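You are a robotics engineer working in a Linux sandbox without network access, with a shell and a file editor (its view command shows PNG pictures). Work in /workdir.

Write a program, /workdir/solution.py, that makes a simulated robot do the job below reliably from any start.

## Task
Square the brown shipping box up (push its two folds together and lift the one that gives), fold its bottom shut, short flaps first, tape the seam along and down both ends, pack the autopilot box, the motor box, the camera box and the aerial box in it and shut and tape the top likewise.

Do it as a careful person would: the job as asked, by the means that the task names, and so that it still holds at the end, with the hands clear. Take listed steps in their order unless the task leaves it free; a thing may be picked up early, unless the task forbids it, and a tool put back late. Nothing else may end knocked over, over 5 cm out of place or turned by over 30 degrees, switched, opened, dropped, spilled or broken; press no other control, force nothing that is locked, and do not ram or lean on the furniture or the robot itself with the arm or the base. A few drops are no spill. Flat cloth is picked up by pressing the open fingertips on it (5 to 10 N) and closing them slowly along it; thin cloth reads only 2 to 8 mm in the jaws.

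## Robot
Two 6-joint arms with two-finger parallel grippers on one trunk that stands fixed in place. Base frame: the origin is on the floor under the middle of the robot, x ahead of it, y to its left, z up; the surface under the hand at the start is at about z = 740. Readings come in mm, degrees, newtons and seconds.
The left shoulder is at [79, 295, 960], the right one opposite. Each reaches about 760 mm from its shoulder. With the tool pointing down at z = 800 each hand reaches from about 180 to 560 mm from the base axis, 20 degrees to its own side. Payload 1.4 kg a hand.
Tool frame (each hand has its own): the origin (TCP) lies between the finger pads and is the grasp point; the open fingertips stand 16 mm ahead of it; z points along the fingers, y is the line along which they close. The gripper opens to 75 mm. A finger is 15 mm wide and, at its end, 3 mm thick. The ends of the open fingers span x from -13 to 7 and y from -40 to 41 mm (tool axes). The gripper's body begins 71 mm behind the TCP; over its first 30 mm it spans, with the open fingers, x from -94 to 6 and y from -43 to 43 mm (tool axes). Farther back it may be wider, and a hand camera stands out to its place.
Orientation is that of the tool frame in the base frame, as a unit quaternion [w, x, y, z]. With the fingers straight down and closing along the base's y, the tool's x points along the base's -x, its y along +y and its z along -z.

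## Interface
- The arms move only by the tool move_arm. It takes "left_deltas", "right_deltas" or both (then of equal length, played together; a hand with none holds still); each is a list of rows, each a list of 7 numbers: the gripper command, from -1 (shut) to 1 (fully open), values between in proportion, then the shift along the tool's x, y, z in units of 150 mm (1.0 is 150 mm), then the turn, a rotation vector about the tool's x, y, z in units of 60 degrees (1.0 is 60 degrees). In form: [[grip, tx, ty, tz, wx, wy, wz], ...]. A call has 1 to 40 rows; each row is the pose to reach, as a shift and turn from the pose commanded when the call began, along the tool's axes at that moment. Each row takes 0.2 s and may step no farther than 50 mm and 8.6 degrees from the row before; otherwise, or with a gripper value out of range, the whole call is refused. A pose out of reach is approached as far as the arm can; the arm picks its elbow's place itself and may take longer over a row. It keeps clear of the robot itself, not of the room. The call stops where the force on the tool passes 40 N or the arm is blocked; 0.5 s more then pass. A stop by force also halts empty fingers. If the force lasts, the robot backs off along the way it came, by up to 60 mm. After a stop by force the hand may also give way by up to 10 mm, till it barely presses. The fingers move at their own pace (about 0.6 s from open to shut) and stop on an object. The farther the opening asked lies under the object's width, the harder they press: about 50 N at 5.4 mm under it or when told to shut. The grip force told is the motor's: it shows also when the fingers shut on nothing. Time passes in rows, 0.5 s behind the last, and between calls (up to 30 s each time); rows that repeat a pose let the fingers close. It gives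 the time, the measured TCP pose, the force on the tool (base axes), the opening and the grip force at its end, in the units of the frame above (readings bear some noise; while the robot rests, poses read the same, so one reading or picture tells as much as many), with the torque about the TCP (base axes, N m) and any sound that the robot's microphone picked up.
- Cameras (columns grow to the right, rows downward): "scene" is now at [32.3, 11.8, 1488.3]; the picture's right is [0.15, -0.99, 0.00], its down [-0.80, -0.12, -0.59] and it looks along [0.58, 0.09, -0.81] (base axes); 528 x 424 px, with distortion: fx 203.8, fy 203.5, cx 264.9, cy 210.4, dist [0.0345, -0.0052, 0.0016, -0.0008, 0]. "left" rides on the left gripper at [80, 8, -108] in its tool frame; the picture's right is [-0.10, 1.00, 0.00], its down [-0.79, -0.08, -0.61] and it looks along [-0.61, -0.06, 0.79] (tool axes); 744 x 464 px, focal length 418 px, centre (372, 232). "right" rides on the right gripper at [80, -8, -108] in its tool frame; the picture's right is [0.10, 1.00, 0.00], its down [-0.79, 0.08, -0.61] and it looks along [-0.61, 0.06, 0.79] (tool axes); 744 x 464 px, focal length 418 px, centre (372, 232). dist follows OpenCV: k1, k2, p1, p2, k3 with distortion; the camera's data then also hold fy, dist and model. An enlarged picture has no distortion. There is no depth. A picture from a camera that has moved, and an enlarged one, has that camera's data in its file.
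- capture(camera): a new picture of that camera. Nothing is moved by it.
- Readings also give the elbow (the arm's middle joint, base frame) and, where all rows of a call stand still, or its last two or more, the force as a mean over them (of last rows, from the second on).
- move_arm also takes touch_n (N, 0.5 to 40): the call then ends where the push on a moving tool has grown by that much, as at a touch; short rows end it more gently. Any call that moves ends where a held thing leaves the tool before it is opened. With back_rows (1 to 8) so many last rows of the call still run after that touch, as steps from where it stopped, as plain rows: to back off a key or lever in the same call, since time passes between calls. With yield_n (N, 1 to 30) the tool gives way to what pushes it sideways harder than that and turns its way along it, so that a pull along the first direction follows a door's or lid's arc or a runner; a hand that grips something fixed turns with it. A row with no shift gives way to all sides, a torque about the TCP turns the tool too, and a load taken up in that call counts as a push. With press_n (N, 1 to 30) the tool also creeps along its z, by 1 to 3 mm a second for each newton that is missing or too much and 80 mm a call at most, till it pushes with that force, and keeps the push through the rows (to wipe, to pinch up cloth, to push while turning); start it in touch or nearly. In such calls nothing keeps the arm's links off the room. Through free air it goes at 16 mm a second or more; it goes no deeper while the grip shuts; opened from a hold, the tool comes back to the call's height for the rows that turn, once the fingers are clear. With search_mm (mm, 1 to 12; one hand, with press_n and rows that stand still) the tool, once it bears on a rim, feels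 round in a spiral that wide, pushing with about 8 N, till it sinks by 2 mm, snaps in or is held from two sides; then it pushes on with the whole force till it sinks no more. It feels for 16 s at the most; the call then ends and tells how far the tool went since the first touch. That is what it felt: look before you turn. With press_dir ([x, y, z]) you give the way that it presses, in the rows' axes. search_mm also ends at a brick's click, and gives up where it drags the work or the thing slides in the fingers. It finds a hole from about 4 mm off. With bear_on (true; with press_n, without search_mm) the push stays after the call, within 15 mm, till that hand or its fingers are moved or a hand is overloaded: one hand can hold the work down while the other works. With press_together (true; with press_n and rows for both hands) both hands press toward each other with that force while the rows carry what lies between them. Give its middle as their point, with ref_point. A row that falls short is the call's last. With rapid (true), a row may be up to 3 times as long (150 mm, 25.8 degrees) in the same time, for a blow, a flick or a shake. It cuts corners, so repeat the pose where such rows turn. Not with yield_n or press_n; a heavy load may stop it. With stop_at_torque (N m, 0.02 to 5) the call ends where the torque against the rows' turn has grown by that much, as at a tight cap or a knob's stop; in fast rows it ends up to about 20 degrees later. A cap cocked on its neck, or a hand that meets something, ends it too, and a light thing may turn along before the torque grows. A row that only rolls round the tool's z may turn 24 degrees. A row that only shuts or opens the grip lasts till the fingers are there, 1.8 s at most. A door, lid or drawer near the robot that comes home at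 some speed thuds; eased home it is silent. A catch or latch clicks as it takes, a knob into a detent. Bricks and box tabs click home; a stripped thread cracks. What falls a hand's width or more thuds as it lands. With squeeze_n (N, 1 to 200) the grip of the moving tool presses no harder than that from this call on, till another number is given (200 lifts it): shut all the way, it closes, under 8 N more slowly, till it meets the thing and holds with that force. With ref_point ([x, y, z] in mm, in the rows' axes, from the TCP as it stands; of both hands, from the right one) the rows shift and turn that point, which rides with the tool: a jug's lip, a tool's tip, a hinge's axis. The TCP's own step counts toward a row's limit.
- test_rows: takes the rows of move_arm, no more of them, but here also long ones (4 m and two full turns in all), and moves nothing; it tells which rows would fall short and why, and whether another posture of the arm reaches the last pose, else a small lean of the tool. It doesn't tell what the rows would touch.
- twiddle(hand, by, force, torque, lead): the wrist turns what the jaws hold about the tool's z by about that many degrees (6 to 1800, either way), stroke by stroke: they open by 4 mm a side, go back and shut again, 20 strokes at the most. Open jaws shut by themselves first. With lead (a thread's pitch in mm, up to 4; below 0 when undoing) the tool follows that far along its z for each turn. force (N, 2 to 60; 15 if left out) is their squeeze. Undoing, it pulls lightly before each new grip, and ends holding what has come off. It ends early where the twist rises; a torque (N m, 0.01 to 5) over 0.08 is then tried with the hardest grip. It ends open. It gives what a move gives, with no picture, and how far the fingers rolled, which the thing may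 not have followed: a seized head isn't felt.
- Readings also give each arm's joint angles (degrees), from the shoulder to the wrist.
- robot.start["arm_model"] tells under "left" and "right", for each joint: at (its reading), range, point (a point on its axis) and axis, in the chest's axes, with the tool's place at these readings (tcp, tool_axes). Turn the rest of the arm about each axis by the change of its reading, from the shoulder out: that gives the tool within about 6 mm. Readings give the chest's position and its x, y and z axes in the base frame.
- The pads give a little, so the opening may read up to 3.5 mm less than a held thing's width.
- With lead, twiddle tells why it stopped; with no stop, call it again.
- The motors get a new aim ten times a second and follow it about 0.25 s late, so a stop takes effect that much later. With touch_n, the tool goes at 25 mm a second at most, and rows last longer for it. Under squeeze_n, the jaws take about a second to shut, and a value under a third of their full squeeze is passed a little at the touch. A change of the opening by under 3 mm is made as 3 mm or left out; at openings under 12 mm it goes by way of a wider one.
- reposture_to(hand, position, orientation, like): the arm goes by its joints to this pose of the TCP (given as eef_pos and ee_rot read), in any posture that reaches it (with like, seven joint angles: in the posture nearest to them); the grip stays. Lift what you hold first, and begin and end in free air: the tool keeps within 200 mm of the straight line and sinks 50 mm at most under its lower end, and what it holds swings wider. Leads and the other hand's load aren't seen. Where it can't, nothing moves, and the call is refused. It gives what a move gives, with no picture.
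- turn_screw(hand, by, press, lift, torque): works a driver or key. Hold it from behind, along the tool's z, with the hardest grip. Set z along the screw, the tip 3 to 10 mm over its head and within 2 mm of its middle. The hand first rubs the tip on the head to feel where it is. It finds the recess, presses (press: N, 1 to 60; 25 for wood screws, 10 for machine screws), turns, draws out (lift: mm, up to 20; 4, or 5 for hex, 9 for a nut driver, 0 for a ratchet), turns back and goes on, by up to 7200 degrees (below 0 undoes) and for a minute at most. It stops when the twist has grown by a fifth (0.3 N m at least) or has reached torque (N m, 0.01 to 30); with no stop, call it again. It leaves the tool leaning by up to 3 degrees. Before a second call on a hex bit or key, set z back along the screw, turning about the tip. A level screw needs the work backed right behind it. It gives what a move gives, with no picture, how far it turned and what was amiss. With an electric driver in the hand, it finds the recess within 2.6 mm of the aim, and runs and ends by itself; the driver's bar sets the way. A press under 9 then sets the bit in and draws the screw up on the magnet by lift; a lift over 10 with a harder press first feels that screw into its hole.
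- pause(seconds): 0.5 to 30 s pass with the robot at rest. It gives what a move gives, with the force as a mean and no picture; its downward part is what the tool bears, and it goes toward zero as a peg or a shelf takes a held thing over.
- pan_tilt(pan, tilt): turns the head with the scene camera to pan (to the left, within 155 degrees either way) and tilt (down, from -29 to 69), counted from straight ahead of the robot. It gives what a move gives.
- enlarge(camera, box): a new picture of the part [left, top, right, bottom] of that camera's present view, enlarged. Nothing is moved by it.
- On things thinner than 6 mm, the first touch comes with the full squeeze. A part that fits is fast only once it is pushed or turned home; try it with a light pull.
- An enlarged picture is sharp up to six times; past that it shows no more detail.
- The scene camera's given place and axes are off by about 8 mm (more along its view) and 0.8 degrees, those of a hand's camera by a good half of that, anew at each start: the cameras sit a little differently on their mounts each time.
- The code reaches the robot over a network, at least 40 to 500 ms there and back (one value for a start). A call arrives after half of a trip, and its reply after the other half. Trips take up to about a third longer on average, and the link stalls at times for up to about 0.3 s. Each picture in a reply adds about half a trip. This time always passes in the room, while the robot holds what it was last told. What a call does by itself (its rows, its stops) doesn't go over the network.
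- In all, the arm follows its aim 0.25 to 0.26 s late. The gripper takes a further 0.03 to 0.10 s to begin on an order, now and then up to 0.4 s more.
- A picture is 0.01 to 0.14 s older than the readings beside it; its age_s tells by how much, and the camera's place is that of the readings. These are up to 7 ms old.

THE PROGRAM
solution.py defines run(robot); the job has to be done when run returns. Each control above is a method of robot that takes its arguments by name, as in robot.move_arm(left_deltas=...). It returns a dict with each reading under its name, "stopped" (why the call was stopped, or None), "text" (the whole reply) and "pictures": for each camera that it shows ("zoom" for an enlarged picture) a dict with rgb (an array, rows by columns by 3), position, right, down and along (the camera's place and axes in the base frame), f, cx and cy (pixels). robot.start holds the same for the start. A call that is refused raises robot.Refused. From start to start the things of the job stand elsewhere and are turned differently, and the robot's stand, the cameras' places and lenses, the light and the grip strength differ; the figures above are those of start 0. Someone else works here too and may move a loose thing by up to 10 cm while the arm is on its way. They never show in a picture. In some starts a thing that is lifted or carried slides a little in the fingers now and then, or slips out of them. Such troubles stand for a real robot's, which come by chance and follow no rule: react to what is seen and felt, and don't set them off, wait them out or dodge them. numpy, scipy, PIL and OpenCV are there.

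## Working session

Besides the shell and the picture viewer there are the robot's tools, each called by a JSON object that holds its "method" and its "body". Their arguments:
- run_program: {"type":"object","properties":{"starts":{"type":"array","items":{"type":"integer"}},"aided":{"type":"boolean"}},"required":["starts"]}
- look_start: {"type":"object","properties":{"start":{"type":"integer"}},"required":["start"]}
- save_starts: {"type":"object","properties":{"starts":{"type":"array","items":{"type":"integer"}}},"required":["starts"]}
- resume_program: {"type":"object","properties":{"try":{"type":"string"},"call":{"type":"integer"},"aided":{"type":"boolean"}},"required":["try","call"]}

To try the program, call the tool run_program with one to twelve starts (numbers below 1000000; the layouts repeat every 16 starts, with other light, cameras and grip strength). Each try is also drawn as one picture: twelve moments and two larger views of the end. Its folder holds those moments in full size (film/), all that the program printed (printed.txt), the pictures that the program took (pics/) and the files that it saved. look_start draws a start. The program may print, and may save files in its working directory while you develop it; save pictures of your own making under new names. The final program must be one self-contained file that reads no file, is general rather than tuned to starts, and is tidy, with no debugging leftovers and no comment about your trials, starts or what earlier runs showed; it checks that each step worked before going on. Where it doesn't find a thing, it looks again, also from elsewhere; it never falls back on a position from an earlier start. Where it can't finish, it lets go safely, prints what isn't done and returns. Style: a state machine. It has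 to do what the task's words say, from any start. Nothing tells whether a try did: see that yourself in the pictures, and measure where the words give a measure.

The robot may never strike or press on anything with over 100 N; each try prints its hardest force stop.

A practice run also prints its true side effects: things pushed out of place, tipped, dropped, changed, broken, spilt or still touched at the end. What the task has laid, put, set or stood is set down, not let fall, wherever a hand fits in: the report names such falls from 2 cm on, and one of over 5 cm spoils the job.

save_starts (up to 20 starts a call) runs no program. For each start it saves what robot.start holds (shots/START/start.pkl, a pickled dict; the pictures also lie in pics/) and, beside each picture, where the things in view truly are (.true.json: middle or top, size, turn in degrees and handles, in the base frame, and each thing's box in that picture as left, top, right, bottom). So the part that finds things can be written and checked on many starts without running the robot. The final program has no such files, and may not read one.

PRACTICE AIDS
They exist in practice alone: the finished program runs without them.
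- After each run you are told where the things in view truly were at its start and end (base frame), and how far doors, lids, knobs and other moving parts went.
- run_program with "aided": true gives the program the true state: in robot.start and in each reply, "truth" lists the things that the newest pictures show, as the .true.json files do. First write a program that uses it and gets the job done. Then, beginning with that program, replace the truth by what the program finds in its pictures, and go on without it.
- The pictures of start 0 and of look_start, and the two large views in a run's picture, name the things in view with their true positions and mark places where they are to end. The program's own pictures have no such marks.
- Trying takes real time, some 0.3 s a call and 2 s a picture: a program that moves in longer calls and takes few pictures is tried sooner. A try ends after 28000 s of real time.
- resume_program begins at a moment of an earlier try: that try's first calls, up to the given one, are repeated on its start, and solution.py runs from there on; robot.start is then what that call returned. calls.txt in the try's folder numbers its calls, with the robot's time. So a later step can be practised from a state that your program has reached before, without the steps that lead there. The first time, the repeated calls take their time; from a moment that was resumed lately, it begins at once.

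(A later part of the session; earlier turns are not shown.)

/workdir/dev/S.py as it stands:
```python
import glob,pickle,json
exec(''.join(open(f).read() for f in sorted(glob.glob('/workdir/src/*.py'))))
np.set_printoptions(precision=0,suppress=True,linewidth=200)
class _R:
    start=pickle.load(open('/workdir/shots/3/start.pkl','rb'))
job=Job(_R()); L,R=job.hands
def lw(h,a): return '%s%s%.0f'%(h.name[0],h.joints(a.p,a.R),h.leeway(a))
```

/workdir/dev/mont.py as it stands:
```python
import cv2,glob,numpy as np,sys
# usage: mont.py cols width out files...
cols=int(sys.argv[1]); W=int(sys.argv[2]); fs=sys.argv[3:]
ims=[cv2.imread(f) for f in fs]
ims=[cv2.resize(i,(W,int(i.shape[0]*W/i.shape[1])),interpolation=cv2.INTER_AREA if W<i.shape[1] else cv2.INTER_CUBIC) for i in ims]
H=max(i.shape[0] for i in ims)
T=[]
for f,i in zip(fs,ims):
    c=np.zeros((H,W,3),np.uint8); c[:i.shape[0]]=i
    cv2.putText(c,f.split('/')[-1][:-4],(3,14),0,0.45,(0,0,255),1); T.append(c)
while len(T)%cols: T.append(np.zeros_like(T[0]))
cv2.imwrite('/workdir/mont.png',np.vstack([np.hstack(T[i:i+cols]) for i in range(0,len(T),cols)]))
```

```bash
cd /workdir; ls dev; cat dev/build.sh; cat dev/z_dev.py 2>/dev/null | head -120
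```

```text
G.py
P.py
S.py
T.py
base.py
build.sh
cam.py
col.py
cov.py
cov2.py
cov3.py
dbg.py
dbg_old.py
dry.py
dryall.sh
e1.py
e10.py
e11.py
e12.py
e13.py
e14.py
e15.py
e16.py
e17.py
e18.py
e2.py
e20.py
e21.py
e22.py
e3.py
e4.py
e5.py
e6.py
e7.py
e8.py
e9.py
ed.py
extra_cover.py
extra_drop.py
extra_hide.py
fake.py
fit1.py
fit2.py
fit3.py
fit4.py
fit5.py
flip1.py
flip2.py
flip3.py
flip4.py
gmap.py
homes.pkl
items.pkl
items_eval.py
items_set.py
items_show.py
k1.py
k2.py
k3.py
k4.py
k5.py
kin0.py
kp.py
last.sh
lay.py
lg.py
lg.sh
mc.py
mk.sh
mont.py
pn.py
pnp.py
rig.py
rig_old.py
sk.py
sm.py
st.py
t1.py
t2.py
t3.py
tp.py
unused.py
v1.py
view.py
view2.py
x.sh
x1.py
x100.py
x2.py
x9.py
x92.py
x94.py
x97.py
x99.py
x_inspect.py
x_jam.py
z_dev.py
#!/bin/bash
# build.sh final | build.sh "{'stand':0}" [TRY:CALL[:STATE] ...]
cd /workdir
cat src/*.py > solution.py
if [ "$1" = final ]; then sed -i -E '/^ *(log|snap)\(/d' solution.py; else
  echo "STOP_AT = ${1:-{\}}" >> solution.py; shift
  echo "RESUME = []" >> solution.py
  for a in "$@"; do IFS=: read t c s <<< "$a"; l=($(grep "^$c " runs/$t/state.txt | tail -1)); [ -z "${l[2]}" ] && echo NO STATE $a
    echo "RESUME += [('${l[0]}', '${s:-${l[1]}}', '${l[2]}')]" >> solution.py; done
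  cat dev/z_dev.py >> solution.py
fi
python3 -m py_compile solution.py


# ================================================================ development only
import base64, pickle, re, sys, traceback, zlib
np.set_printoptions(precision=1, suppress=True, linewidth=200)
_LOG, _ST = open('log.txt', 'w'), open('state.txt', 'w')
DEV = dict(n=0, t=0.0, truth={}, reply=None)


def log(*a):
    s = ' '.join(str(x) for x in a)
    print(re.sub(r'-0\b(?!\.\d)', '0', re.sub(r' +', ' ', s.replace('. ', ' ').replace('.]', ']'))).replace('[ ', '['), file=_LOG, flush=True)


class Counted:
    def __init__(self, robot):
        self._r, self.start, self.Refused = robot, robot.start, robot.Refused

    def __getattr__(self, name):
        def call(**k):
            out = getattr(self._r, name)(**k)
            DEV['n'] += 1; DEV['t'] = out.get('clock', DEV['t']); DEV['reply'] = out
            odd = [l for l in out.get('text', '').splitlines() if re.search('short|reach|clear of|limit|slid|gave way|backed', l) and not out.get('stopped')]
            if odd: log('   TEXT #%d' % DEV['n'], ' | '.join(odd)[:260])
            if 'truth' in out:
                DEV['truth'] = {t['name'].replace('brown shipping box', 'B').replace(' flap', '').replace(' bottom', '_b').replace(' top', '_t'): t for t in out['truth']}
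            return out
        return call


def freeze(o):
    if isinstance(o, np.ndarray): return ('nd', o.tolist(), str(o.dtype))
    if isinstance(o, np.generic): return o.item()
    if isinstance(o, (Place, Aim, Thing, Grasp)): return ('obj', type(o).__name__, freeze(vars(o)))
    if isinstance(o, Stretch): return ('fn', next(k for k, v in globals().items() if v is o))
    if callable(o): return ('fn', o.__name__)
    if isinstance(o, dict): return {k: freeze(v) for k, v in o.items()}
    if isinstance(o, list): return [freeze(v) for v in o]
    if isinstance(o, tuple): return ('tu', [freeze(v) for v in o])
    return o


def thaw(o):
    if isinstance(o, dict): return {k: thaw(v) for k, v in o.items()}
    if isinstance(o, list): return [thaw(v) for v in o]
    if isinstance(o, tuple):
        if o[0] == 'nd': return np.array(o[1], o[2])
        if o[0] == 'fn': return globals()[o[1]]
        if o[0] == 'tu': return tuple(thaw(v) for v in o[1])
        x = object.__new__(globals()[o[1]]); vars(x).update(thaw(o[2])); return x
    return o


def dump(job, state):
    d = dict(job={k: v for k, v in vars(job).items() if k not in ('rig', 'left', 'right', 'hands', 'eye', 'held', 'visits') and not callable(v)},
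             held=job.held and job.held.name, hands=[vars(h) for h in job.hands], eye={k: getattr(job.eye, k) for k in ('shift', 'twist', 'tints')})
    print(DEV['n'], state, base64.b64encode(zlib.compress(pickle.dumps(freeze(d), 2))).decode(), file=_ST, flush=True)


def angles():
    return ' '.join('%s=%.0f' % (n[2:].replace(' wall', 'W'), t['now']) for n, t in sorted(DEV['truth'].items()) if abs(t.get('now', 0)) > 2.5 and n not in ('B back wall', 'B right wall'))


def true_place(thing):
    T = DEV['truth']
    if thing.name == 'shipping box':
        if thing.shape is carton:
            t = T.get('B inside'); b = T.get('B')
            if t: return Place(*t['top'][:2], t['yaw'])
            return None
        t = T.get('B')
    else:
        t = T.get(next((k for k in T if 'tape gun' in k), '') if thing.name == 'tape gun' else thing.name + ' box')
    return t and Place(*t['centre'][:2], t['yaw'])


def instrument(job):
    rig = job.rig
    go, glance, find, cal, tipf = rig.go, job.glance, View.find, job.eye.calibrate, View.fingertip

    def go2(*legs, **k):
        ok = go(*legs, **k)
        fr = [f for f in traceback.extract_stack()[:-1] if f.name not in ('do', 'travel', 'go2', 'approach')][-1]
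        used = [h for h in job.hands if any(h in getattr(l, 'aims', l) for l in legs)]
        r = DEV['reply']
        if fr.name == 'press_roller':
            st = sys._getframe(1).f_locals['stretch']; e = job.right.error() @ job.box.place.R
            log('     roll #%d' % DEV['n'], 's%.0f' % job.progress(st), 'e', np.round(e), 'd%.0f%+.0f' % (job.drift, job.steer), 'y%.0f' % job.yielded, 'F', np.round(np.array(r['right_contact_force']) @ job.box.place.R), rig.heard.replace('heard: ', '!'), sys._getframe(3).f_code.co_name if sys._getframe(2).f_code.co_name != 'roll' else '') if rig.heard or sys._getframe(2).f_code.co_name != 'roll' or abs(e @ st.inward) > 3 else 0
        elif fr.name not in ('settle', 'park', 'stand_aside') or not ok or rig.heard: log('    .%s:%d #%d t%.0f' % (fr.name, fr.lineno, DEV['n'], DEV['t']), *('%s%s e%s r%.0f F%s w%.0f' % (h.name[0].upper(), np.round(h.point(h.aim.at)), np.round(h.error()), np.degrees(Rot.from_matrix(h.R.T @ h.aim.R).magnitude()), np.round(r[h.name + '_contact_force']), h.width) for h in used),
            rig.heard.replace('heard: ', '!'), '' if ok else 'STOP ' + str(rig.stopped)[:200])
        return ok

    def snap(tag='', cams=()):
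        job.eye.look(np.concatenate(job.box.solids()), 90)
        r = DEV['reply']
        log('   snap #%d' % DEV['n'], tag, angles(), {k: DEV['truth']['B'].get(k) for k in ('centre', 'yaw', 'tilt')} if 'B' in DEV['truth'] else '', *('q%s T%s' % (np.round(h.q), r[h.name + '_torque']) for h in job.hands if h.name + '_torque' in r))
        for c in cams: rig.robot.capture(camera=c)
        g = DEV['truth'].get('red tape gun')
        if g and job.held is job.gun:
            h = job.right; c, k = (vec(*g['centre']) - h.p) @ h.R, (vec(*g['handles'][0]) - h.p) @ h.R
            log('   gun in tool: centre', np.round(c @ HUNG.T), 'handle', np.round(k @ HUNG.T), 'w', h.width, 'Fg', DEV['reply'].get('right_grasp_force'))
    globals()['snap'] = snap

    def find2(self, thing, seeds, loose=()):
        out = find(self, thing, seeds, loose)
        DEV['fit'] = out; DEV['agree'] = DEV.get('agree', []) + [round(float(out[0]), 2)]
        return out

    def glance2(thing, *a, **k):
        DEV['agree'] = []
        ok = glance(thing, *a, **k)
        p, t = thing.place, true_place(thing)
        err = 'err(%.0f %.0f %.0f)' % (p.x - t.x, p.y - t.y, wrap(p.yaw - t.yaw, min(thing.period, 180))) if t else ''
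        log('  see #%d' % DEV['n'], thing.name.split()[0], 'ok' if ok else 'NO', DEV['agree'], '(%.0f %.0f %.0f)' % (p.x, p.y, p.yaw), np.round(thing.form) if thing is job.box or thing.tipped() else '', err, angles() if thing is job.box else '')
        return ok

    def confirm2(thing, hand=job.left):
        DEV['agree'] = []; was = thing.place
        try: return confirm(thing)
        finally:
```

```bash
cd /workdir; sed -n '1,55p' src/c_job.py; sed -n '88,250p' src/c_job.py
```

```text
# ---------------------------------------------------------------- the job

HEAD = -12, 57
WORKSPACE = corners((200, 760), (-760, 480), (TABLE,))
PARKED = {LEFT: vec(-62, -10, 110, 70, 90, 0), RIGHT: vec(-85, -10, 110, 70, 90, 0)}
ASIDE = {LEFT: vec(-25, -8, 104, 66, 90, 0), RIGHT: vec(-25, -8, 104, 66, 90, 0)}
# Where the fingertips are shown to the scene camera (x, y, z), and how (heading, tilt, roll).
SHOWN = ((420, 110, 970, -90, 40, -90), (420, 200, 830, -90, 40, -90), (330, 400, 900, -30, 60, -90),
         (510, 110, 830, -60, 60, -90), (330, 110, 900, -60, 75, -90), (420, 300, 970, -30, 90, 0),
         (330, 110, 970, -90, 60, 0), (510, 110, 900, -90, 60, 0))
# From where the left hand's camera looks over the table (x, y, heading, tilt).
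VANTAGES = (480, 220, -70, 18), (330, 290, 0, 0)
PLATE = Block(Place(0, 0, 0), [corners((0, 172), (-400, 400), (TABLE, 857))])
STANDING = Place(418, -25, -90)
SURE, LIKELY = 0.7, 0.58
GENTLE, FIRM, PINNING = 16, 200, 7.0
GUN_REST, GUN_RIGHTED = Place(460, -480, 55).moved(*-HANDLE[:2]), Place(440, -530, 68)
# The jaws in the axes of the gun: as it is taken for taping, as it then hangs in them, and as it can be carried.
TAKEN, HUNG = lean(0, 12) @ rz(180), lean(0, 17) @ rz(180)
CARRYING = lean(0, 25), lean(0, 31), lean(0, 37), TAKEN
# The roller's push, how far the upright gun gives way to it, and the length of tape that one rip unwinds.
ROLLING, GIVE, RIP = 8.5, 10.0, 18.6
RIM = {'bottom': WALL + FLAP, 'top': WALL + CARD}
# Where each small box goes (along and across the big one), how the tool tilts and leans, and where along it it is held.
PACKING = {'autopilot': (-47, 40, -3, 17, 33), 'motor': (-11, -40, 6, -15, 16),
           'camera': (64, -44, 22, -17, -20), 'aerial': (58, 46, 19, 15, -20)}
# How much nearer to the middle of the big box each further try to pack one aims.
NUDGES = (0, 0), (5, 0), (2, 6), (-5, 2)


def crease(angle):
    """The moment (N mm) that holds a short flap at an angle."""
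    return np.interp(angle, [0, 22, 60, 95, 160], [50, 140, 210, 220, 240])


class Stretch:
    """A way of the roller over a face of the box, counted from the middle of its top, and the gun's pitch along it."""

    def __init__(self, start, ahead, inward, length, pitches, force=ROLLING, beside=(-8, 8, -16, 16, -24, 24)):
        self.start, self.ahead, self.inward = vec(*start), vec(*ahead), vec(*inward)
        self.length, self.pitches, self.force, self.beside = length, pitches, force, beside

    def spot(self, along, off=0.0):
        pitch = np.interp(along, (self.length / 2, self.length), self.pitches)
        return self.start + along * self.ahead - off * self.inward, pitch


BRINK = Stretch((85, -55, 12), (-1, 0, 0), -UP, 10, (85, 85))
FAR_WALL = Stretch((125.5, 0, -46), UP, (-1, 0, 0), 38, (85, 85), beside=(8, 16, -8, 24, -16, 32, -24, 40))
SEAM = Stretch((103, 0, 12), (-1, -0.05, 0), -UP, 215, (85, 30))
NEAR_WALL = Stretch((-116, -12, -13), -UP, (1, 0, 0), 33, (32, 36), force=7.0)


class Job:
    """The state machine: each state does one step, checks it, and names the next state."""

    def __init__(self, robot):
        self.rig = Rig(robot)
        self.left, self.right = self.hands = self.rig.hands
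        self.eye = Eye(robot, self.hands)
        self.box = Thing('shipping box', 'brown', tube, (2.0, FLAP))
        self.gun = Thing('tape gun', 'orange', gun, (1,), (-1,))
        self.loose = [small_box(name) for name in ITEMS]
        self.end, self.stretch, self.whole, self.heap = 'bottom', None, False, 0
        self.roller = self.pin = None
        self.force = self.drift = self.steer = self.yielded = self.rolled = self.ripped_at = self.rips = 0
        self.decoys = self.ground = self.station = self.packing = self.taping = self.gun_home = None
        self.held = self.grasp = self.gun_jaws = None

    # ------------------------------------------------------------ moving about and looking

    def blocks(self, *but):
        things = [t for t in [self.box, self.gun] + self.loose if t.place and t not in but and t is not self.held]
        return [thing.block() for thing in things]

    def travel(self, aims, *but):
        self.rig.travel(aims, self.blocks(*but))

    @staticmethod
    def choose(options, moves):
        """The first option whose moves (aims by hand) are well within reach, else the one that is most nearly so."""
        return max(options, key=lambda option: min(4, *(h.leeway(aim) for aims in moves(option) for h, aim in aims.items())))

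    def withdraw(self, hands, postures):
        self.travel({h: h.posed(postures[h.side]) for h in hands})
        for h in hands:
            self.rig.resync(h)

    def stand_aside(self, *hands):
        self.withdraw(hands or self.hands, ASIDE)

    def park(self, *hands):
        self.withdraw(hands or self.hands, PARKED)

    def look_for(self, thing, points, margin):
        """A picture in which the tape gun and other things whose colours would mislead are blanked out."""
        view = self.eye.look(points, margin)
        if self.gun.place and self.gun is not thing and self.gun is not self.held:
            view.hide(self.gun.solids(), 10)
        if self.decoys and thing in (self.box, self.gun):
            view.hide(self.decoys, 3)
        return view

    def glance(self, thing, loose=(), lead=-1.0, least=SURE):
        """Looks for a thing round its last place, and notes a place that suits it well, and better by `lead`."""
        last = thing.place
        view = self.look_for(thing, np.concatenate(thing.solids()), 115)
        fit = view.find(thing, [last] + self.seeds(thing, view) if thing.doubt else [last], loose)
        if not thing.doubt and (fit[0] < 0.8 or not fit[1].near(last, 20, 12)):
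            other = view.find(thing, self.seeds(thing, view), loose)
            fit = other if other[0] > fit[0] + 0.06 else fit
        found = fit[0] >= max(least, view.agreement(view.votes(thing, last), thing.solids()) + lead)
        if found:
            self.note(thing, *fit[1:])
        return found

    @staticmethod
    def seeds(thing, view):
        """Places from which to fit a thing: on each patch of its colour, turned every way."""
        middle = np.concatenate(thing.solids(Place(0, 0, 0))).mean(axis=0)
        spots = view.blobs(thing.colour, middle[2], 8000 if thing.colour == 'brown' else 150)[:3]
        return [Place(*spot[:2], yaw).moved(*-middle[:2]) for spot in spots for yaw in range(0, max(thing.period, 180), 45)]

    @staticmethod
    def note(thing, place, form):
        last = thing.place or place
        if thing.shape is tube and form[1] == FLAP:
            if abs(wrap(place.yaw - last.yaw)) > 90:
                place, form = place.moved(0, 0, 180), (180 - form[0], FLAP)
            if form[0] > 135:
                place, form = place.moved(WIDTH * cos(form[0]), 0), (180 - form[0], FLAP)
        thing.form, thing.misses = form, thing.misses * place.near(last, 15, 360)
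        thing.place = Place(place.x, place.y, last.yaw + wrap(place.yaw - last.yaw, thing.period))

    def search(self, thing, view, loose=()):
        """Looks for a thing in a picture of the whole table, and then closely."""
        seeds = self.seeds(thing, view)
        for least, seed in product((SURE, LIKELY), seeds[::max(thing.period, 180) // 45]):
            near = [s for s in seeds if s.near(seed, 250 if thing is self.box else 120, 360)]
            self.note(thing, *view.find(thing, near, loose)[1:])
            if self.glance(thing, loose, least=least):
                return True
        return False

    def peer(self, item):
        """Looks for a small box with the left hand's camera, which also sees behind the shipping box."""
        for x, y, heading, tilt in VANTAGES:
            self.travel({self.left: Aim(vec(x, y, 960), lean(heading, tilt), 1.0)}, item)
            view = self.eye.from_hand(self.left)
            view.hide(self.gun.solids(), 10)
            fit = view.find(item, self.seeds(item, view))
            log('   peer', item.name, fit[0], fit[1] and fit[1].p, fit[2])
            if fit[0] > SURE:
                self.note(item, *fit[1:])
                return True
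        return False

    def locate(self, thing, loose=()):
        """Finds a thing anew: near its last place, else all over the table with the arms out of the way, else from above."""
        if not (thing.place and self.glance(thing, loose)):
            self.park()
            if not (self.search(thing, self.look_for(thing, WORKSPACE, 0), loose) or thing.shape is cuboid and self.peer(thing)):
                raise Trouble('the %s is not to be seen' % thing.name)
        thing.doubt = ()
        return thing.place

    def find_box(self, loose=()):
        self.stand_aside()
        return self.locate(self.box, loose)

    def recognise(self, *outlines):
        """Gives the shipping box that of these outlines (shape, form) which suits it best, and finds its place."""
        self.stand_aside()
        view, fits = self.look_for(self.box, np.concatenate(self.box.solids()), 150), []
        for shape, form in outlines:
            box = Thing(self.box.name, 'brown', shape, form)
            box.place = self.box.place
            seeds = [seed for seed in self.seeds(box, view) if abs(wrap(seed.yaw - box.place.yaw)) < 50]
            fits.append((view.find(box, seeds + [box.place]), box))
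        log('   outlines', [round(f[0][0], 2) for f in fits])
        fit, self.box = max(fits, key=lambda pair: pair[0][0] - (abs(wrap(pair[0][1].yaw - pair[1].place.yaw, 180)) > 45) / 5)
        self.note(self.box, *fit[1:])
        self.locate(self.box, (8, 0) if self.box.shape is tube else ())

    def approach(self, thing, aims):
        """Takes hands next to a thing, and makes sure that it has not been moved meanwhile."""
        self.travel(aims)
        was = thing.place
        if self.glance(thing, lead=0.1) and not thing.place.near(was, 18, 8):
            raise Moved('the %s has been moved' % thing.name)
        thing.place = was

    def sight(self, item):
        """Where a small box lies, going by the camera of the left hand over it as well."""
        agreement, place, _ = self.eye.from_hand(self.left).find(item, [item.place])
        item.misses, item.doubt = item.misses + 1, item.forms
        if agreement < 0.6 or not place.near(item.place, 24, 360):
            raise Moved('the %s box is no longer where it was' % item.name)
        return item.place.toward(place, 0.6 * place.near(item.place, 24, 14))

    def sight_held(self, item, grasp):
        """How far the small box in the left hand is off its aim, as the scene camera sees it."""
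        aim = self.left.aim
        solid = aim.p + (item.solids(Place(0, 0, 0))[0] - UP * TABLE - grasp.point) @ grasp.R @ aim.R.T
        middle = Place(*solid.mean(axis=0)[:2], 0)
        held = Thing(item.name, item.colour, lambda place: [solid + place.p - middle.p])
        agreement, place, _ = self.look_for(item, solid, 70).find(held, [middle])
        log('   held', round(agreement, 2), place.p - middle.p, DEV['truth'].get(item.name + ' box', {}).get('centre', 0) - solid.mean(axis=0))
        return (place.p - middle.p) * (agreement > 0.6 and place.near(middle, 35, 360))

    def on_table(self, place, length, width):
        """The share of a rectangle that lies on bare table, or on things that will have gone."""
        spots = corners(np.linspace(-length / 2, length / 2, 9), np.linspace(-width / 2, width / 2, 9), (0,))
        cells = np.int32((place.all(spots)[:, :2] + (0, 1000)) / 5)
        return self.ground[tuple(np.clip(cells, 0, np.array(self.ground.shape) - 1).T)].mean()
```

```bash
cd /workdir; sed -n '120,200p' dev/z_dev.py; sed -n '215,505p' src/a_arm.py
```

```text
        finally:
            p, t = DEV['fit'][1], true_place(thing)
            log('  hand #%d' % DEV['n'], thing.name.split()[0], DEV['agree'], 'vs scene (%.0f %.0f %.0f)' % (p.x - was.x, p.y - was.y, wrap(p.yaw - was.yaw, 180)), t and 'err(%.0f %.0f %.0f)' % (p.x - t.x, p.y - t.y, wrap(p.yaw - t.yaw, thing.period)))
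    confirm, job.sight = job.sight, confirm2

    def cal2(s):
        cal(s)
        e = job.eye
        tips = [h.posed(q).point() for v, h, q, px in s]
        res = [(v.pixels(v.origin + (t - v.origin - e.shift) @ e.twist) - px) / v.scale(t) for (v, h, q, px), t in zip(s, tips)]
        pickle.dump([(dict(origin=v.origin, axes=v.axes, f=v.f, centre=v.centre), h.side, q, px) for v, h, q, px in s], open('cal.pkl', 'wb'))
        log('  cal', len(s), 'shift', e.shift, 'twist', np.degrees(Rot.from_matrix(e.twist).as_rotvec()), 'zero', *(h.zero for h in job.hands), 'off', *(h.offset for h in job.hands), 'res', np.round(np.ravel(res)))

    def tip2(self, hand):
        px = tipf(self, hand)
        log('    tip #%d' % DEV['n'], hand.name, px, None if px is None else (px - self.pixels(hand.point())) / self.scale(hand.point()))
        return px

    rig.go, job.glance, View.find, job.eye.calibrate, View.fingertip = go2, glance2, find2, cal2, tip2

    def staged(name, fn):
        def state():
            if name in STOP_AT and DEV.setdefault('seen', {}).get(name, 0) >= STOP_AT[name]:
                dump(job, name); log('== stop before', name, '#%d t%.0f' % (DEV['n'], DEV['t'])); return None
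            DEV.setdefault('seen', {})[name] = DEV.get('seen', {}).get(name, 0) + 1
            dump(job, name); log('== %s #%d t%.0f' % (name, DEV['n'], DEV['t']))
            try:
                return fn()
            except Exception as e:
                log('!! %s' % type(e).__name__, str(e)[:250], [(f.name, f.lineno) for f in traceback.extract_tb(e.__traceback__)][1:])
                if DEV.setdefault('tr', []).append(1) or len(DEV['tr']) > STOP_AT.get('!', 99): return None
                raise
        return state
    for name in STATES:
        if hasattr(job, name): setattr(job, name, staged(name, getattr(job, name)))


STATES = 'calibrate survey clear drag square check_square overbend stand check_stand short_flaps spread ready_gun swivel long_flaps hold tape tape_seam tape_end check_tape turn turn_over check_over pack stow_gun finish let_go'.split()


def run(robot):
    job = Job(Counted(robot)); state = 'calibrate'
    if robot.start.get('clock', 0) > 1:
        R = [(r, thaw(pickle.loads(zlib.decompress(base64.b64decode(r[2]))))) for r in RESUME]
        r, d = min(R, key=lambda r: sum(np.linalg.norm(v['reading'][0] - h.reading[0]) for h, v in zip(job.hands, r[1]['hands'])))
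        DEV['n'], state = int(r[0]), r[1]
        vars(job).update(d['job']); vars(job.eye).update(d['eye'])
        job.held = next((t for t in job.loose + [job.gun, job.box] if t.name == d['held']), None)
        for h, v in zip(job.hands, d['hands']): vars(h).update(v); h.bulk = np.reshape(h.bulk, (-1, 4))
        job.eye.tints.setdefault('left', job.eye.tints['scene']); job.eye.turn(*HEAD)
        if not isinstance(job.taping, dict): job.taping = {'bottom': job.taping, 'top': Place(450, -115, -36)}
        for k, v in vars(Job(robot)).items(): vars(job).setdefault(k, v)
        for t in job.loose + [job.gun, job.box]:
            if 'forms' not in vars(t): t.forms = small_box(t.name).forms if t.name in ITEMS else (t.form,); t.doubt = t.forms if t.name in ITEMS else ()
        if not job.gun.form: job.gun.form = (1,); job.gun.forms = ((1,), (-1,))
    instrument(job)
    if 'extra' in globals(): extra(job)
    job.run(state)
    log('== end #%d t%.0f' % (DEV['n'], DEV['t']))
        self.name, self.side = name, side
        self.zero, self.offset = np.zeros(6), np.zeros(3)
        self.bear()
        self.read(reply)
        self.rest(gap(self.width), self.reading)

    def bear(self, weight=0.0, at=(0, 0, 0), bulk=()):
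        """Notes what the hand holds: its weight, where that acts, and balls (x, y, z, radius) round it."""
        self.weight, self.weight_at, self.bulk = weight, vec(*at), np.reshape(bulk, (-1, 4))

    def read(self, reply):
        w, x, y, z = reply[self.name + '_ee_rot']
        self.reading = vec(*reply[self.name + '_eef_pos']), Rot.from_quat([x, y, z, w]).as_matrix()
        self.q = np.delete(vec(*reply[self.name + '_joint angles']), 2)
        self.width = reply[self.name + '_grip_width']
        self.p, self.R = self.pose(self.q)

    def adjust(self, zero, offset):
        q = self.joints(self.aim.p, self.aim.R)
        self.zero, self.offset = zero, offset
        (self.p, self.R), self.aim = self.pose(self.q), self.posed(q, self.aim.grip)

    def pose(self, q):
        p, R = forward(self.side, q + self.zero)[:2]
        return p + self.offset, R

    def rest(self, grip, sent):
        """Makes the hand aim where it is, given the pose that it was last sent to."""
        self.sent, self.aim = sent, Aim(self.p, self.R, grip)
        self.lead, self.bias, self.bend = np.zeros(6), np.zeros(6), 0.0

    def point(self, at=TIP):
        return self.p + self.R @ at

    def error(self):
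        return self.point(self.aim.at) - self.aim.point()

    def joints(self, p, R):
        return inverse(self.side, p - self.offset, R)[0] - self.zero

    def margins(self, aim):
        """The margins of an aim to the joints' limits, to full stretch and to the plate. Below 0 it is out of reach."""
        q, stretch = inverse(self.side, aim.p - self.offset, aim.R)
        q = q - self.zero
        return np.r_[q - LIMITS[:, 0], LIMITS[:, 1] - q, stretch / 5, plate_room(self.side, q)]

    def leeway(self, *aims):
        return min(self.margins(aim).min() for aim in aims)

    def reachable(self, aim):
        """The aim, with the tool leaning a little about its point if that brings it within reach."""
        def leant(turn):
            return point_aim(aim.point(), Rot.from_rotvec(np.radians(turn)).as_matrix() @ aim.R, aim.grip, aim.push, aim.at)

        if self.leeway(aim) > 1:
            return aim
        turn = least_squares(lambda t: np.r_[t, 10 * np.minimum(self.margins(leant(t)) - 1.5, 0)], np.zeros(3)).x
        return leant(turn) if np.linalg.norm(turn) < 20 else aim

    def azimuth(self, point):
        return bearing(point - arm_base(self.side))

    def posed(self, q, grip=None):
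        return Aim(*self.pose(q), grip)

    def balls(self, aim):
        """Balls round the hand, its forearm and its load: their centres and radii."""
        finger = FINGER + (0, 18.75 * (1 + (self.aim.grip if aim.grip is None else aim.grip)), 0, 0)
        parts = np.r_[GRIPPER, finger, finger * (1, -1, 1, 1), self.bulk]
        elbow, wrist, swivel = forward(self.side, self.joints(aim.p, aim.R) + self.zero)[2][2:5] + self.offset
        arm = [swivel, wrist, wrist + (elbow - wrist) / 3, wrist + (elbow - wrist) / 1.5]
        return np.r_[aim.p + parts[:, :3] @ aim.R.T, arm], np.r_[parts[:, 3], 42, 45, 42, 42]

    def room(self, aim, blocks, others=()):
        """How far the hand keeps from the table, from each block, and from each other set of balls."""
        centres, radii = self.balls(aim)
        gaps = [centres[:, 2] - TABLE] + [block.distance(centres) for block in blocks]
        gaps += [np.min(np.linalg.norm(centres[:, None] - c, axis=2) - r, axis=1) for c, r in others]
        return np.min(np.array(gaps) - radii, axis=1)

    def route(self, aim, blocks, others):
        """Three aims between which the joints can swing to an aim, raising the arm as far as things in the way need."""
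        q0, q1 = self.joints(self.aim.p, self.aim.R), self.joints(aim.p, aim.R)
        need = np.minimum(20, np.minimum(self.room(self.aim, blocks, others), self.room(aim, blocks, others)) - 3)
        least, best = min(self.leeway(self.aim), 0.0) - 0.4, (-np.inf, None)
        raises = [vec(0, -up, fold, 0, 0, 0) for up, fold in ((0, 0), (10, 0), (22, 0), (22, 14), (38, 0), (45, 22))]
        for a, b in sorted(product(raises, raises), key=lambda pair: np.abs(pair).sum()):
            stops = [q0, q0 + a, q1 + b, q1]
            way = [q for u, v in zip(stops, stops[1:]) for q in np.linspace(u, v, int(np.abs(v - u).max() / 5) + 2)]
            aims = [self.posed(q, aim.grip) for q in way]
            if self.leeway(*aims) > least and all(np.allclose(self.joints(m.p, m.R), q, atol=1) for m, q in zip(aims, way)):
                spare = min(np.min(self.room(m, blocks, others) - need) for m in aims)
                best = max(best, (spare, stops), key=lambda b: b[0])
                if spare >= 0:
                    break
        if best[0] < -18:
            raise Trouble('the %s hand finds no way to %s' % (self.name, np.round(aim.p)))
        return [self.posed(best[1][1]), self.posed(best[1][2], aim.grip), aim]

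    def way(self, start, end, swing=False):
        """The pose at each share of a leg: on a straight line, or with the joints turning evenly."""
        if swing:
            q0, q1 = self.joints(start.p, start.R), self.joints(end.p, end.R)
            return lambda share: self.pose(q0 + (q1 - q0) * share)
        turn = Rot.from_matrix(start.R.T @ end.R).as_rotvec()
        a, b = start.p + start.R @ end.at, end.point()

        def straight(share):
            R = start.R @ Rot.from_rotvec(turn * share).as_matrix()
            return a + (b - a) * share - R @ end.at, R
        return straight

    def command(self, q, wrench):
        """The pose to ask for, and how far off it lies, for the soft joints to give (most of) a wrench at q."""
        p, R, points, axes = forward(self.side, q + self.zero)
        unbent, room = forward(self.side, q)[0], min(plate_room(self.side, q) / 2, 16)
        for share in np.arange(1.0, 0.0, -0.03):
            force = share * wrench[:3] + UP * self.weight
            torque = share * wrench[3:] + np.cross(R @ self.weight_at / 1000, UP) * self.weight
            load = np.sum(axes * (torque + np.cross((p - points) / 1000, force)), axis=1)
            asked = np.clip(q + np.degrees(load / STIFFNESS) + self.lead + self.bias, LIMITS[:, 0] + 0.3, LIMITS[:, 1] - 0.3)
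            asked[2] = max(asked[2], 20.0)
            pose = forward(self.side, asked)[:2]
            bend = np.linalg.norm(pose[0] - unbent)
            if bend < min(MOST_BEND, 34 + 5.1 * np.linalg.norm(force)) and plate_room(self.side, asked) > room:
                break
        return pose + (bend,)

    def correct(self, gain=0.8, most=6.0):
        """Adds what the hand still lacks of its aim to its command, up to a push of about `most` newtons."""
        bias = self.bias + gain * (self.joints(self.aim.p, self.aim.R) - self.q)
        self.bias = bias / max(1.0, np.max(np.abs(bias) / (most * vec(0.3, 0.3, 0.3, 1.2, 1.0, 0.6))))


def rows_needed(poses, step):
    """How many rows a list of evenly spaced poses takes."""
    pace = max(max(np.linalg.norm(b[0] - a[0]) / step, np.degrees(Rot.from_matrix(a[1].T @ b[1]).magnitude()) / 7.5)
               for a, b in zip(poses, poses[1:]))
    return max(1, int(np.ceil((len(poses) - 1) * pace)))


FELL_SHORT = re.compile(r'(left|right) hand out of reach.*?row (\d+).*?short by ([\d.]+) mm')


class Leg:
    """A stretch of motion: aims by hand, its least number of rows, its longest step, and whether the joints swing."""

    def __init__(self, aims, rows=1, step=40.0, swing=False):
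        self.aims, self.rows, self.step, self.swing = aims, rows, step, swing


class Rig:
    """Moves the two soft arms, feeding forward the forces, loads and joint friction that would bend them off."""

    def __init__(self, robot):
        self.robot, self.heard, self.snaps, self.stopped = robot, '', 0, None
        self.hands = Hand('left', LEFT, robot.start), Hand('right', RIGHT, robot.start)

    def go(self, *legs, **options):
        """Plays legs (a bare dict of aims is a plain leg). Tells whether they ran without a stop."""
        legs = [leg if isinstance(leg, Leg) else Leg(leg) for leg in legs]
        used = [h for h in self.hands if any(h in leg.aims for leg in legs)]
        now, plan = {h: h.aim for h in used}, {h: [] for h in used}
        for leg in legs:
            to = {h: h.reachable(leg.aims[h].after(now[h])) if h in leg.aims else now[h] for h in used}
            ways = {h: h.way(now[h], to[h], leg.swing) for h in used}
            n = max([leg.rows] + [int(np.linalg.norm(to[h].push - now[h].push) / 4 + 0.99) for h in used] +
                    [rows_needed([way(s) for s in np.linspace(0, 1, 9)], leg.step) for way in ways.values()])
            for h in used:
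                least = min(h.leeway(now[h]), 0.0) - 0.5
                for s in np.arange(1, n + 1) / n:
                    aim = h.reachable(Aim(*ways[h](s), at=to[h].at))
                    if h.leeway(aim) < least:
                        raise Trouble('the %s hand cannot reach %s' % (h.name, np.round(aim.p)))
                    wrench = now[h].wrench() * (1 - s) + to[h].wrench() * s
                    grip = now[h].grip if leg.swing and s < 0.5 else to[h].grip
                    plan[h].append((h.joints(aim.p, aim.R), wrench, grip, leg.swing and h in leg.aims))
            now = to
        rows = {h: self.commands(h, plan[h]) for h in used}
        for h in used:
            h.aim = now[h]
        return self.send(rows, options)

    def do(self, *legs, **options):
        if not self.go(*legs, **options):
            raise Trouble('a move was stopped: %s' % self.stopped)
        for h in self.hands:
            if np.linalg.norm(h.error()) > 42:
                raise Trouble('the %s hand is held up' % h.name)

    def travel(self, aims, blocks):
        """Takes hands through free air to their aims: together, or in turn where they would meet."""
        routes = {}
        for h, aim in aims.items():
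            others = [o.balls(a) for o in self.hands if o is not h for a in (o.aim, aims.get(o, o.aim))]
            routes[h] = [h.aim] + h.route(h.reachable(aim), blocks, others)
        for group in [[h] for h in aims] if len(aims) > 1 and self.meet(routes) else [list(aims)]:
            legs = [Leg({h: routes[h][k + 1] for h in group}, swing=True) for k in range(3)
                    if any(np.linalg.norm(routes[h][k + 1].p - routes[h][k].p) > 0.5 for h in group)]
            self.do(*legs or [{h: aims[h] for h in group}])

    def meet(self, routes):
        """Whether the hands would come too near each other on these routes."""
        gaps = []
        for k, share in product(range(3), np.linspace(0, 1, 9)):
            left, right = (Aim(*h.way(*routes[h][k:k + 2], True)(share), 1.0) for h in self.hands)
            gaps.append(self.hands[0].room(left, [], [self.hands[1].balls(right)])[1])
        return min(gaps) < min(25, gaps[0] - 3, gaps[-1] - 3)

    @staticmethod
    def commands(h, plan):
        rows, last = [], h.joints(h.aim.p, h.aim.R)
        for q, wrench, grip, afresh in plan:
            h.lead, last = np.clip(h.lead + q - last, -FRICTION, FRICTION), q
            h.bias = h.bias * (0.6 if afresh else 1.0)
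            rows.append(h.command(q, wrench) + (grip,))
        return rows

    @staticmethod
    def at_once(rows):
        """How many rows make a call: a push that grows much within one would be taken for a blocked arm."""
        count = 40
        for h in rows[0]:
            bends = vec(h.bend, *(row[h][2] for row in rows))
            count = min(count, *np.flatnonzero(bends - np.minimum.accumulate(bends) > MOST_GROWTH) - 1, 40)
        return max(count, 1)

    def send(self, rows, options):
        """Sends rows, parting those that step too far. After a stop the hands aim where they are."""
        fine, last, self.heard = [], {h: h.sent for h in rows}, ''
        for row in zip(*rows.values()):
            row = dict(zip(rows, row))
            n = max(rows_needed([last[h], row[h]], 46.0) for h in rows)
            ways = {h: h.way(Aim(*last[h]), Aim(*row[h][:2], at=np.zeros(3))) for h in rows}
            fine += [{h: ways[h](k / n) + row[h][2:] for h in rows} for k in range(1, n + 1)]
            last = {h: row[h][:2] for h in rows}
        while fine:
            part, deltas = fine[:self.at_once(fine)], {}
            for h in rows:
                p0, R0 = h.sent
                deltas[h.name + '_deltas'] = [
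                    np.r_[grip, R0.T @ (p - p0) / 150, np.degrees(Rot.from_matrix(R0.T @ R).as_rotvec()) / 60].tolist()
                    for p, R, _, grip in (row[h] for row in part)]
            reply = self.note(self.robot.move_arm(**deltas, **options))
            if self.stopped:
                for h in self.hands:
                    h.rest(part[0][h][3] if h in rows else h.aim.grip, h.reading)
                return False
            short = {hand: (int(row), float(mm)) for hand, row, mm in FELL_SHORT.findall(reply['text'])}
            count = min([len(part)] + [row for row, _ in short.values()])
            for h in rows:
                (p, R, h.bend, grip), before = part[count - 1][h], part[count - 2][h][0] if count > 1 else h.sent[0]
                lacking = short.get(h.name, (0, 0.0))[1]
                h.sent = p + (before - p) * lacking / max(np.linalg.norm(before - p), lacking, 1e-6), R
                if any(mm > 8 for _, mm in short.values()):
                    h.rest(grip, h.sent)
                    self.stopped = 'it would meet the robot'
            if self.stopped:
                return False
            fine = fine[count:]
        return True

    def note(self, reply):
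        for h in self.hands:
            h.read(reply)
        self.stopped = reply['stopped']
        heard = ' '.join(line for line in reply['text'].splitlines() if line.startswith('heard'))
        self.heard, self.snaps = self.heard + heard, self.snaps + ('snap' in heard)
        return reply

    def resync(self, h):
        """Sends a free hand to its aim by an absolute order if it is far off: a stop leaves its command unknown."""
        if np.linalg.norm(h.error()) > 7 or Rot.from_matrix(h.R.T @ h.aim.R).magnitude() > np.radians(1.8):
            h.bias = np.zeros(6)
            p, R, _ = h.command(h.joints(h.aim.p, h.aim.R), np.zeros(6))
            with suppress(self.robot.Refused):
                self.note(self.robot.reposture_to(hand=h.name, position=p.tolist(), like=np.insert(h.q, 2, 0).tolist(),
                                                  orientation=np.roll(Rot.from_matrix(R).as_quat(), 1).tolist()))
                h.sent = p, R

    def wait(self, seconds):
        self.note(self.robot.pause(seconds=seconds))

    def settle(self, *hands, within=2.0, tries=3):
        """Brings free hands onto their aims."""
        for _ in range(tries):
            off = [h for h in hands if np.linalg.norm(h.error()) > within]
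            for h in off:
                h.correct()
            if off:
                self.go({h: h.aim for h in off})
```

```bash
cd /workdir; d=runs/116_start563; python3 dev/mont.py 5 384 $d/pics/{407,411,417,419,420,422,426,432,434,435,437,441,447,449,453}_zoom.png; sed -n '346,412p' $d/calls.txt | tr '\n' ';'; sed -n 1,40p dev/P.py
```

```text
346 709.1 s move_arm;347 709.5 s enlarge;348 717.0 s move_arm;349 717.4 s enlarge;350 720.3 s move_arm;351 725.6 s move_arm;352 731.2 s move_arm;353 731.6 s enlarge;354 738.0 s move_arm;355 738.5 s enlarge;356 740.5 s enlarge;357 747.2 s move_arm;358 747.6 s enlarge;359 752.8 s move_arm;360 755.5 s move_arm;361 759.9 s move_arm;362 760.3 s enlarge;363 769.5 s move_arm;364 771.0 s move_arm;365 772.5 s move_arm;366 779.1 s move_arm;367 779.5 s enlarge;368 782.6 s move_arm;369 783.1 s enlarge;370 785.1 s enlarge;371 791.7 s move_arm;372 792.1 s enlarge;373 796.9 s move_arm;374 799.6 s move_arm;375 804.0 s move_arm;376 804.5 s enlarge;377 813.7 s move_arm;378 815.2 s move_arm;379 816.8 s move_arm;380 823.4 s move_arm;381 823.8 s enlarge;382 826.8 s move_arm;383 827.2 s enlarge;384 828.8 s enlarge;385 835.5 s move_arm;386 835.9 s enlarge;387 841.1 s move_arm;388 843.8 s move_arm;389 848.2 s move_arm;390 848.6 s enlarge;391 857.8 s move_arm;392 859.4 s move_arm;393 861.0 s move_arm;394 867.5 s move_arm;395 867.9 s enlarge;396 874.8 s move_arm;397 875.2 s enlarge;398 880.5 s move_arm;399 883.2 s move_arm;400 887.6 s move_arm;401 888.1 s enlarge;402 897.4 s move_arm;403 898.9 s move_arm;404 900.5 s move_arm;405 907.0 s move_arm;406 907.5 s enlarge;407 910.5 s move_arm;408 910.9 s enlarge;409 912.6 s enlarge;410 919.3 s move_arm;411 919.7 s enlarge;412 924.8 s move_arm;exec(open('/workdir/dev/S.py').read())
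from PIL import Image
np.set_printoptions(precision=1)
def pic(f):
    d=json.load(open(f[:-4]+'.json')); d['rgb']=np.array(Image.open(f).convert('RGB')); return d
def draw(v,d,solids,out='/workdir/mont.png'):
    im=d['rgb'].copy()
    for s in solids: cv2.polylines(im,[cv2.convexHull(np.int32(v.pixels(s)))],True,(255,0,255),1)
    Image.fromarray(im).save(out)
```

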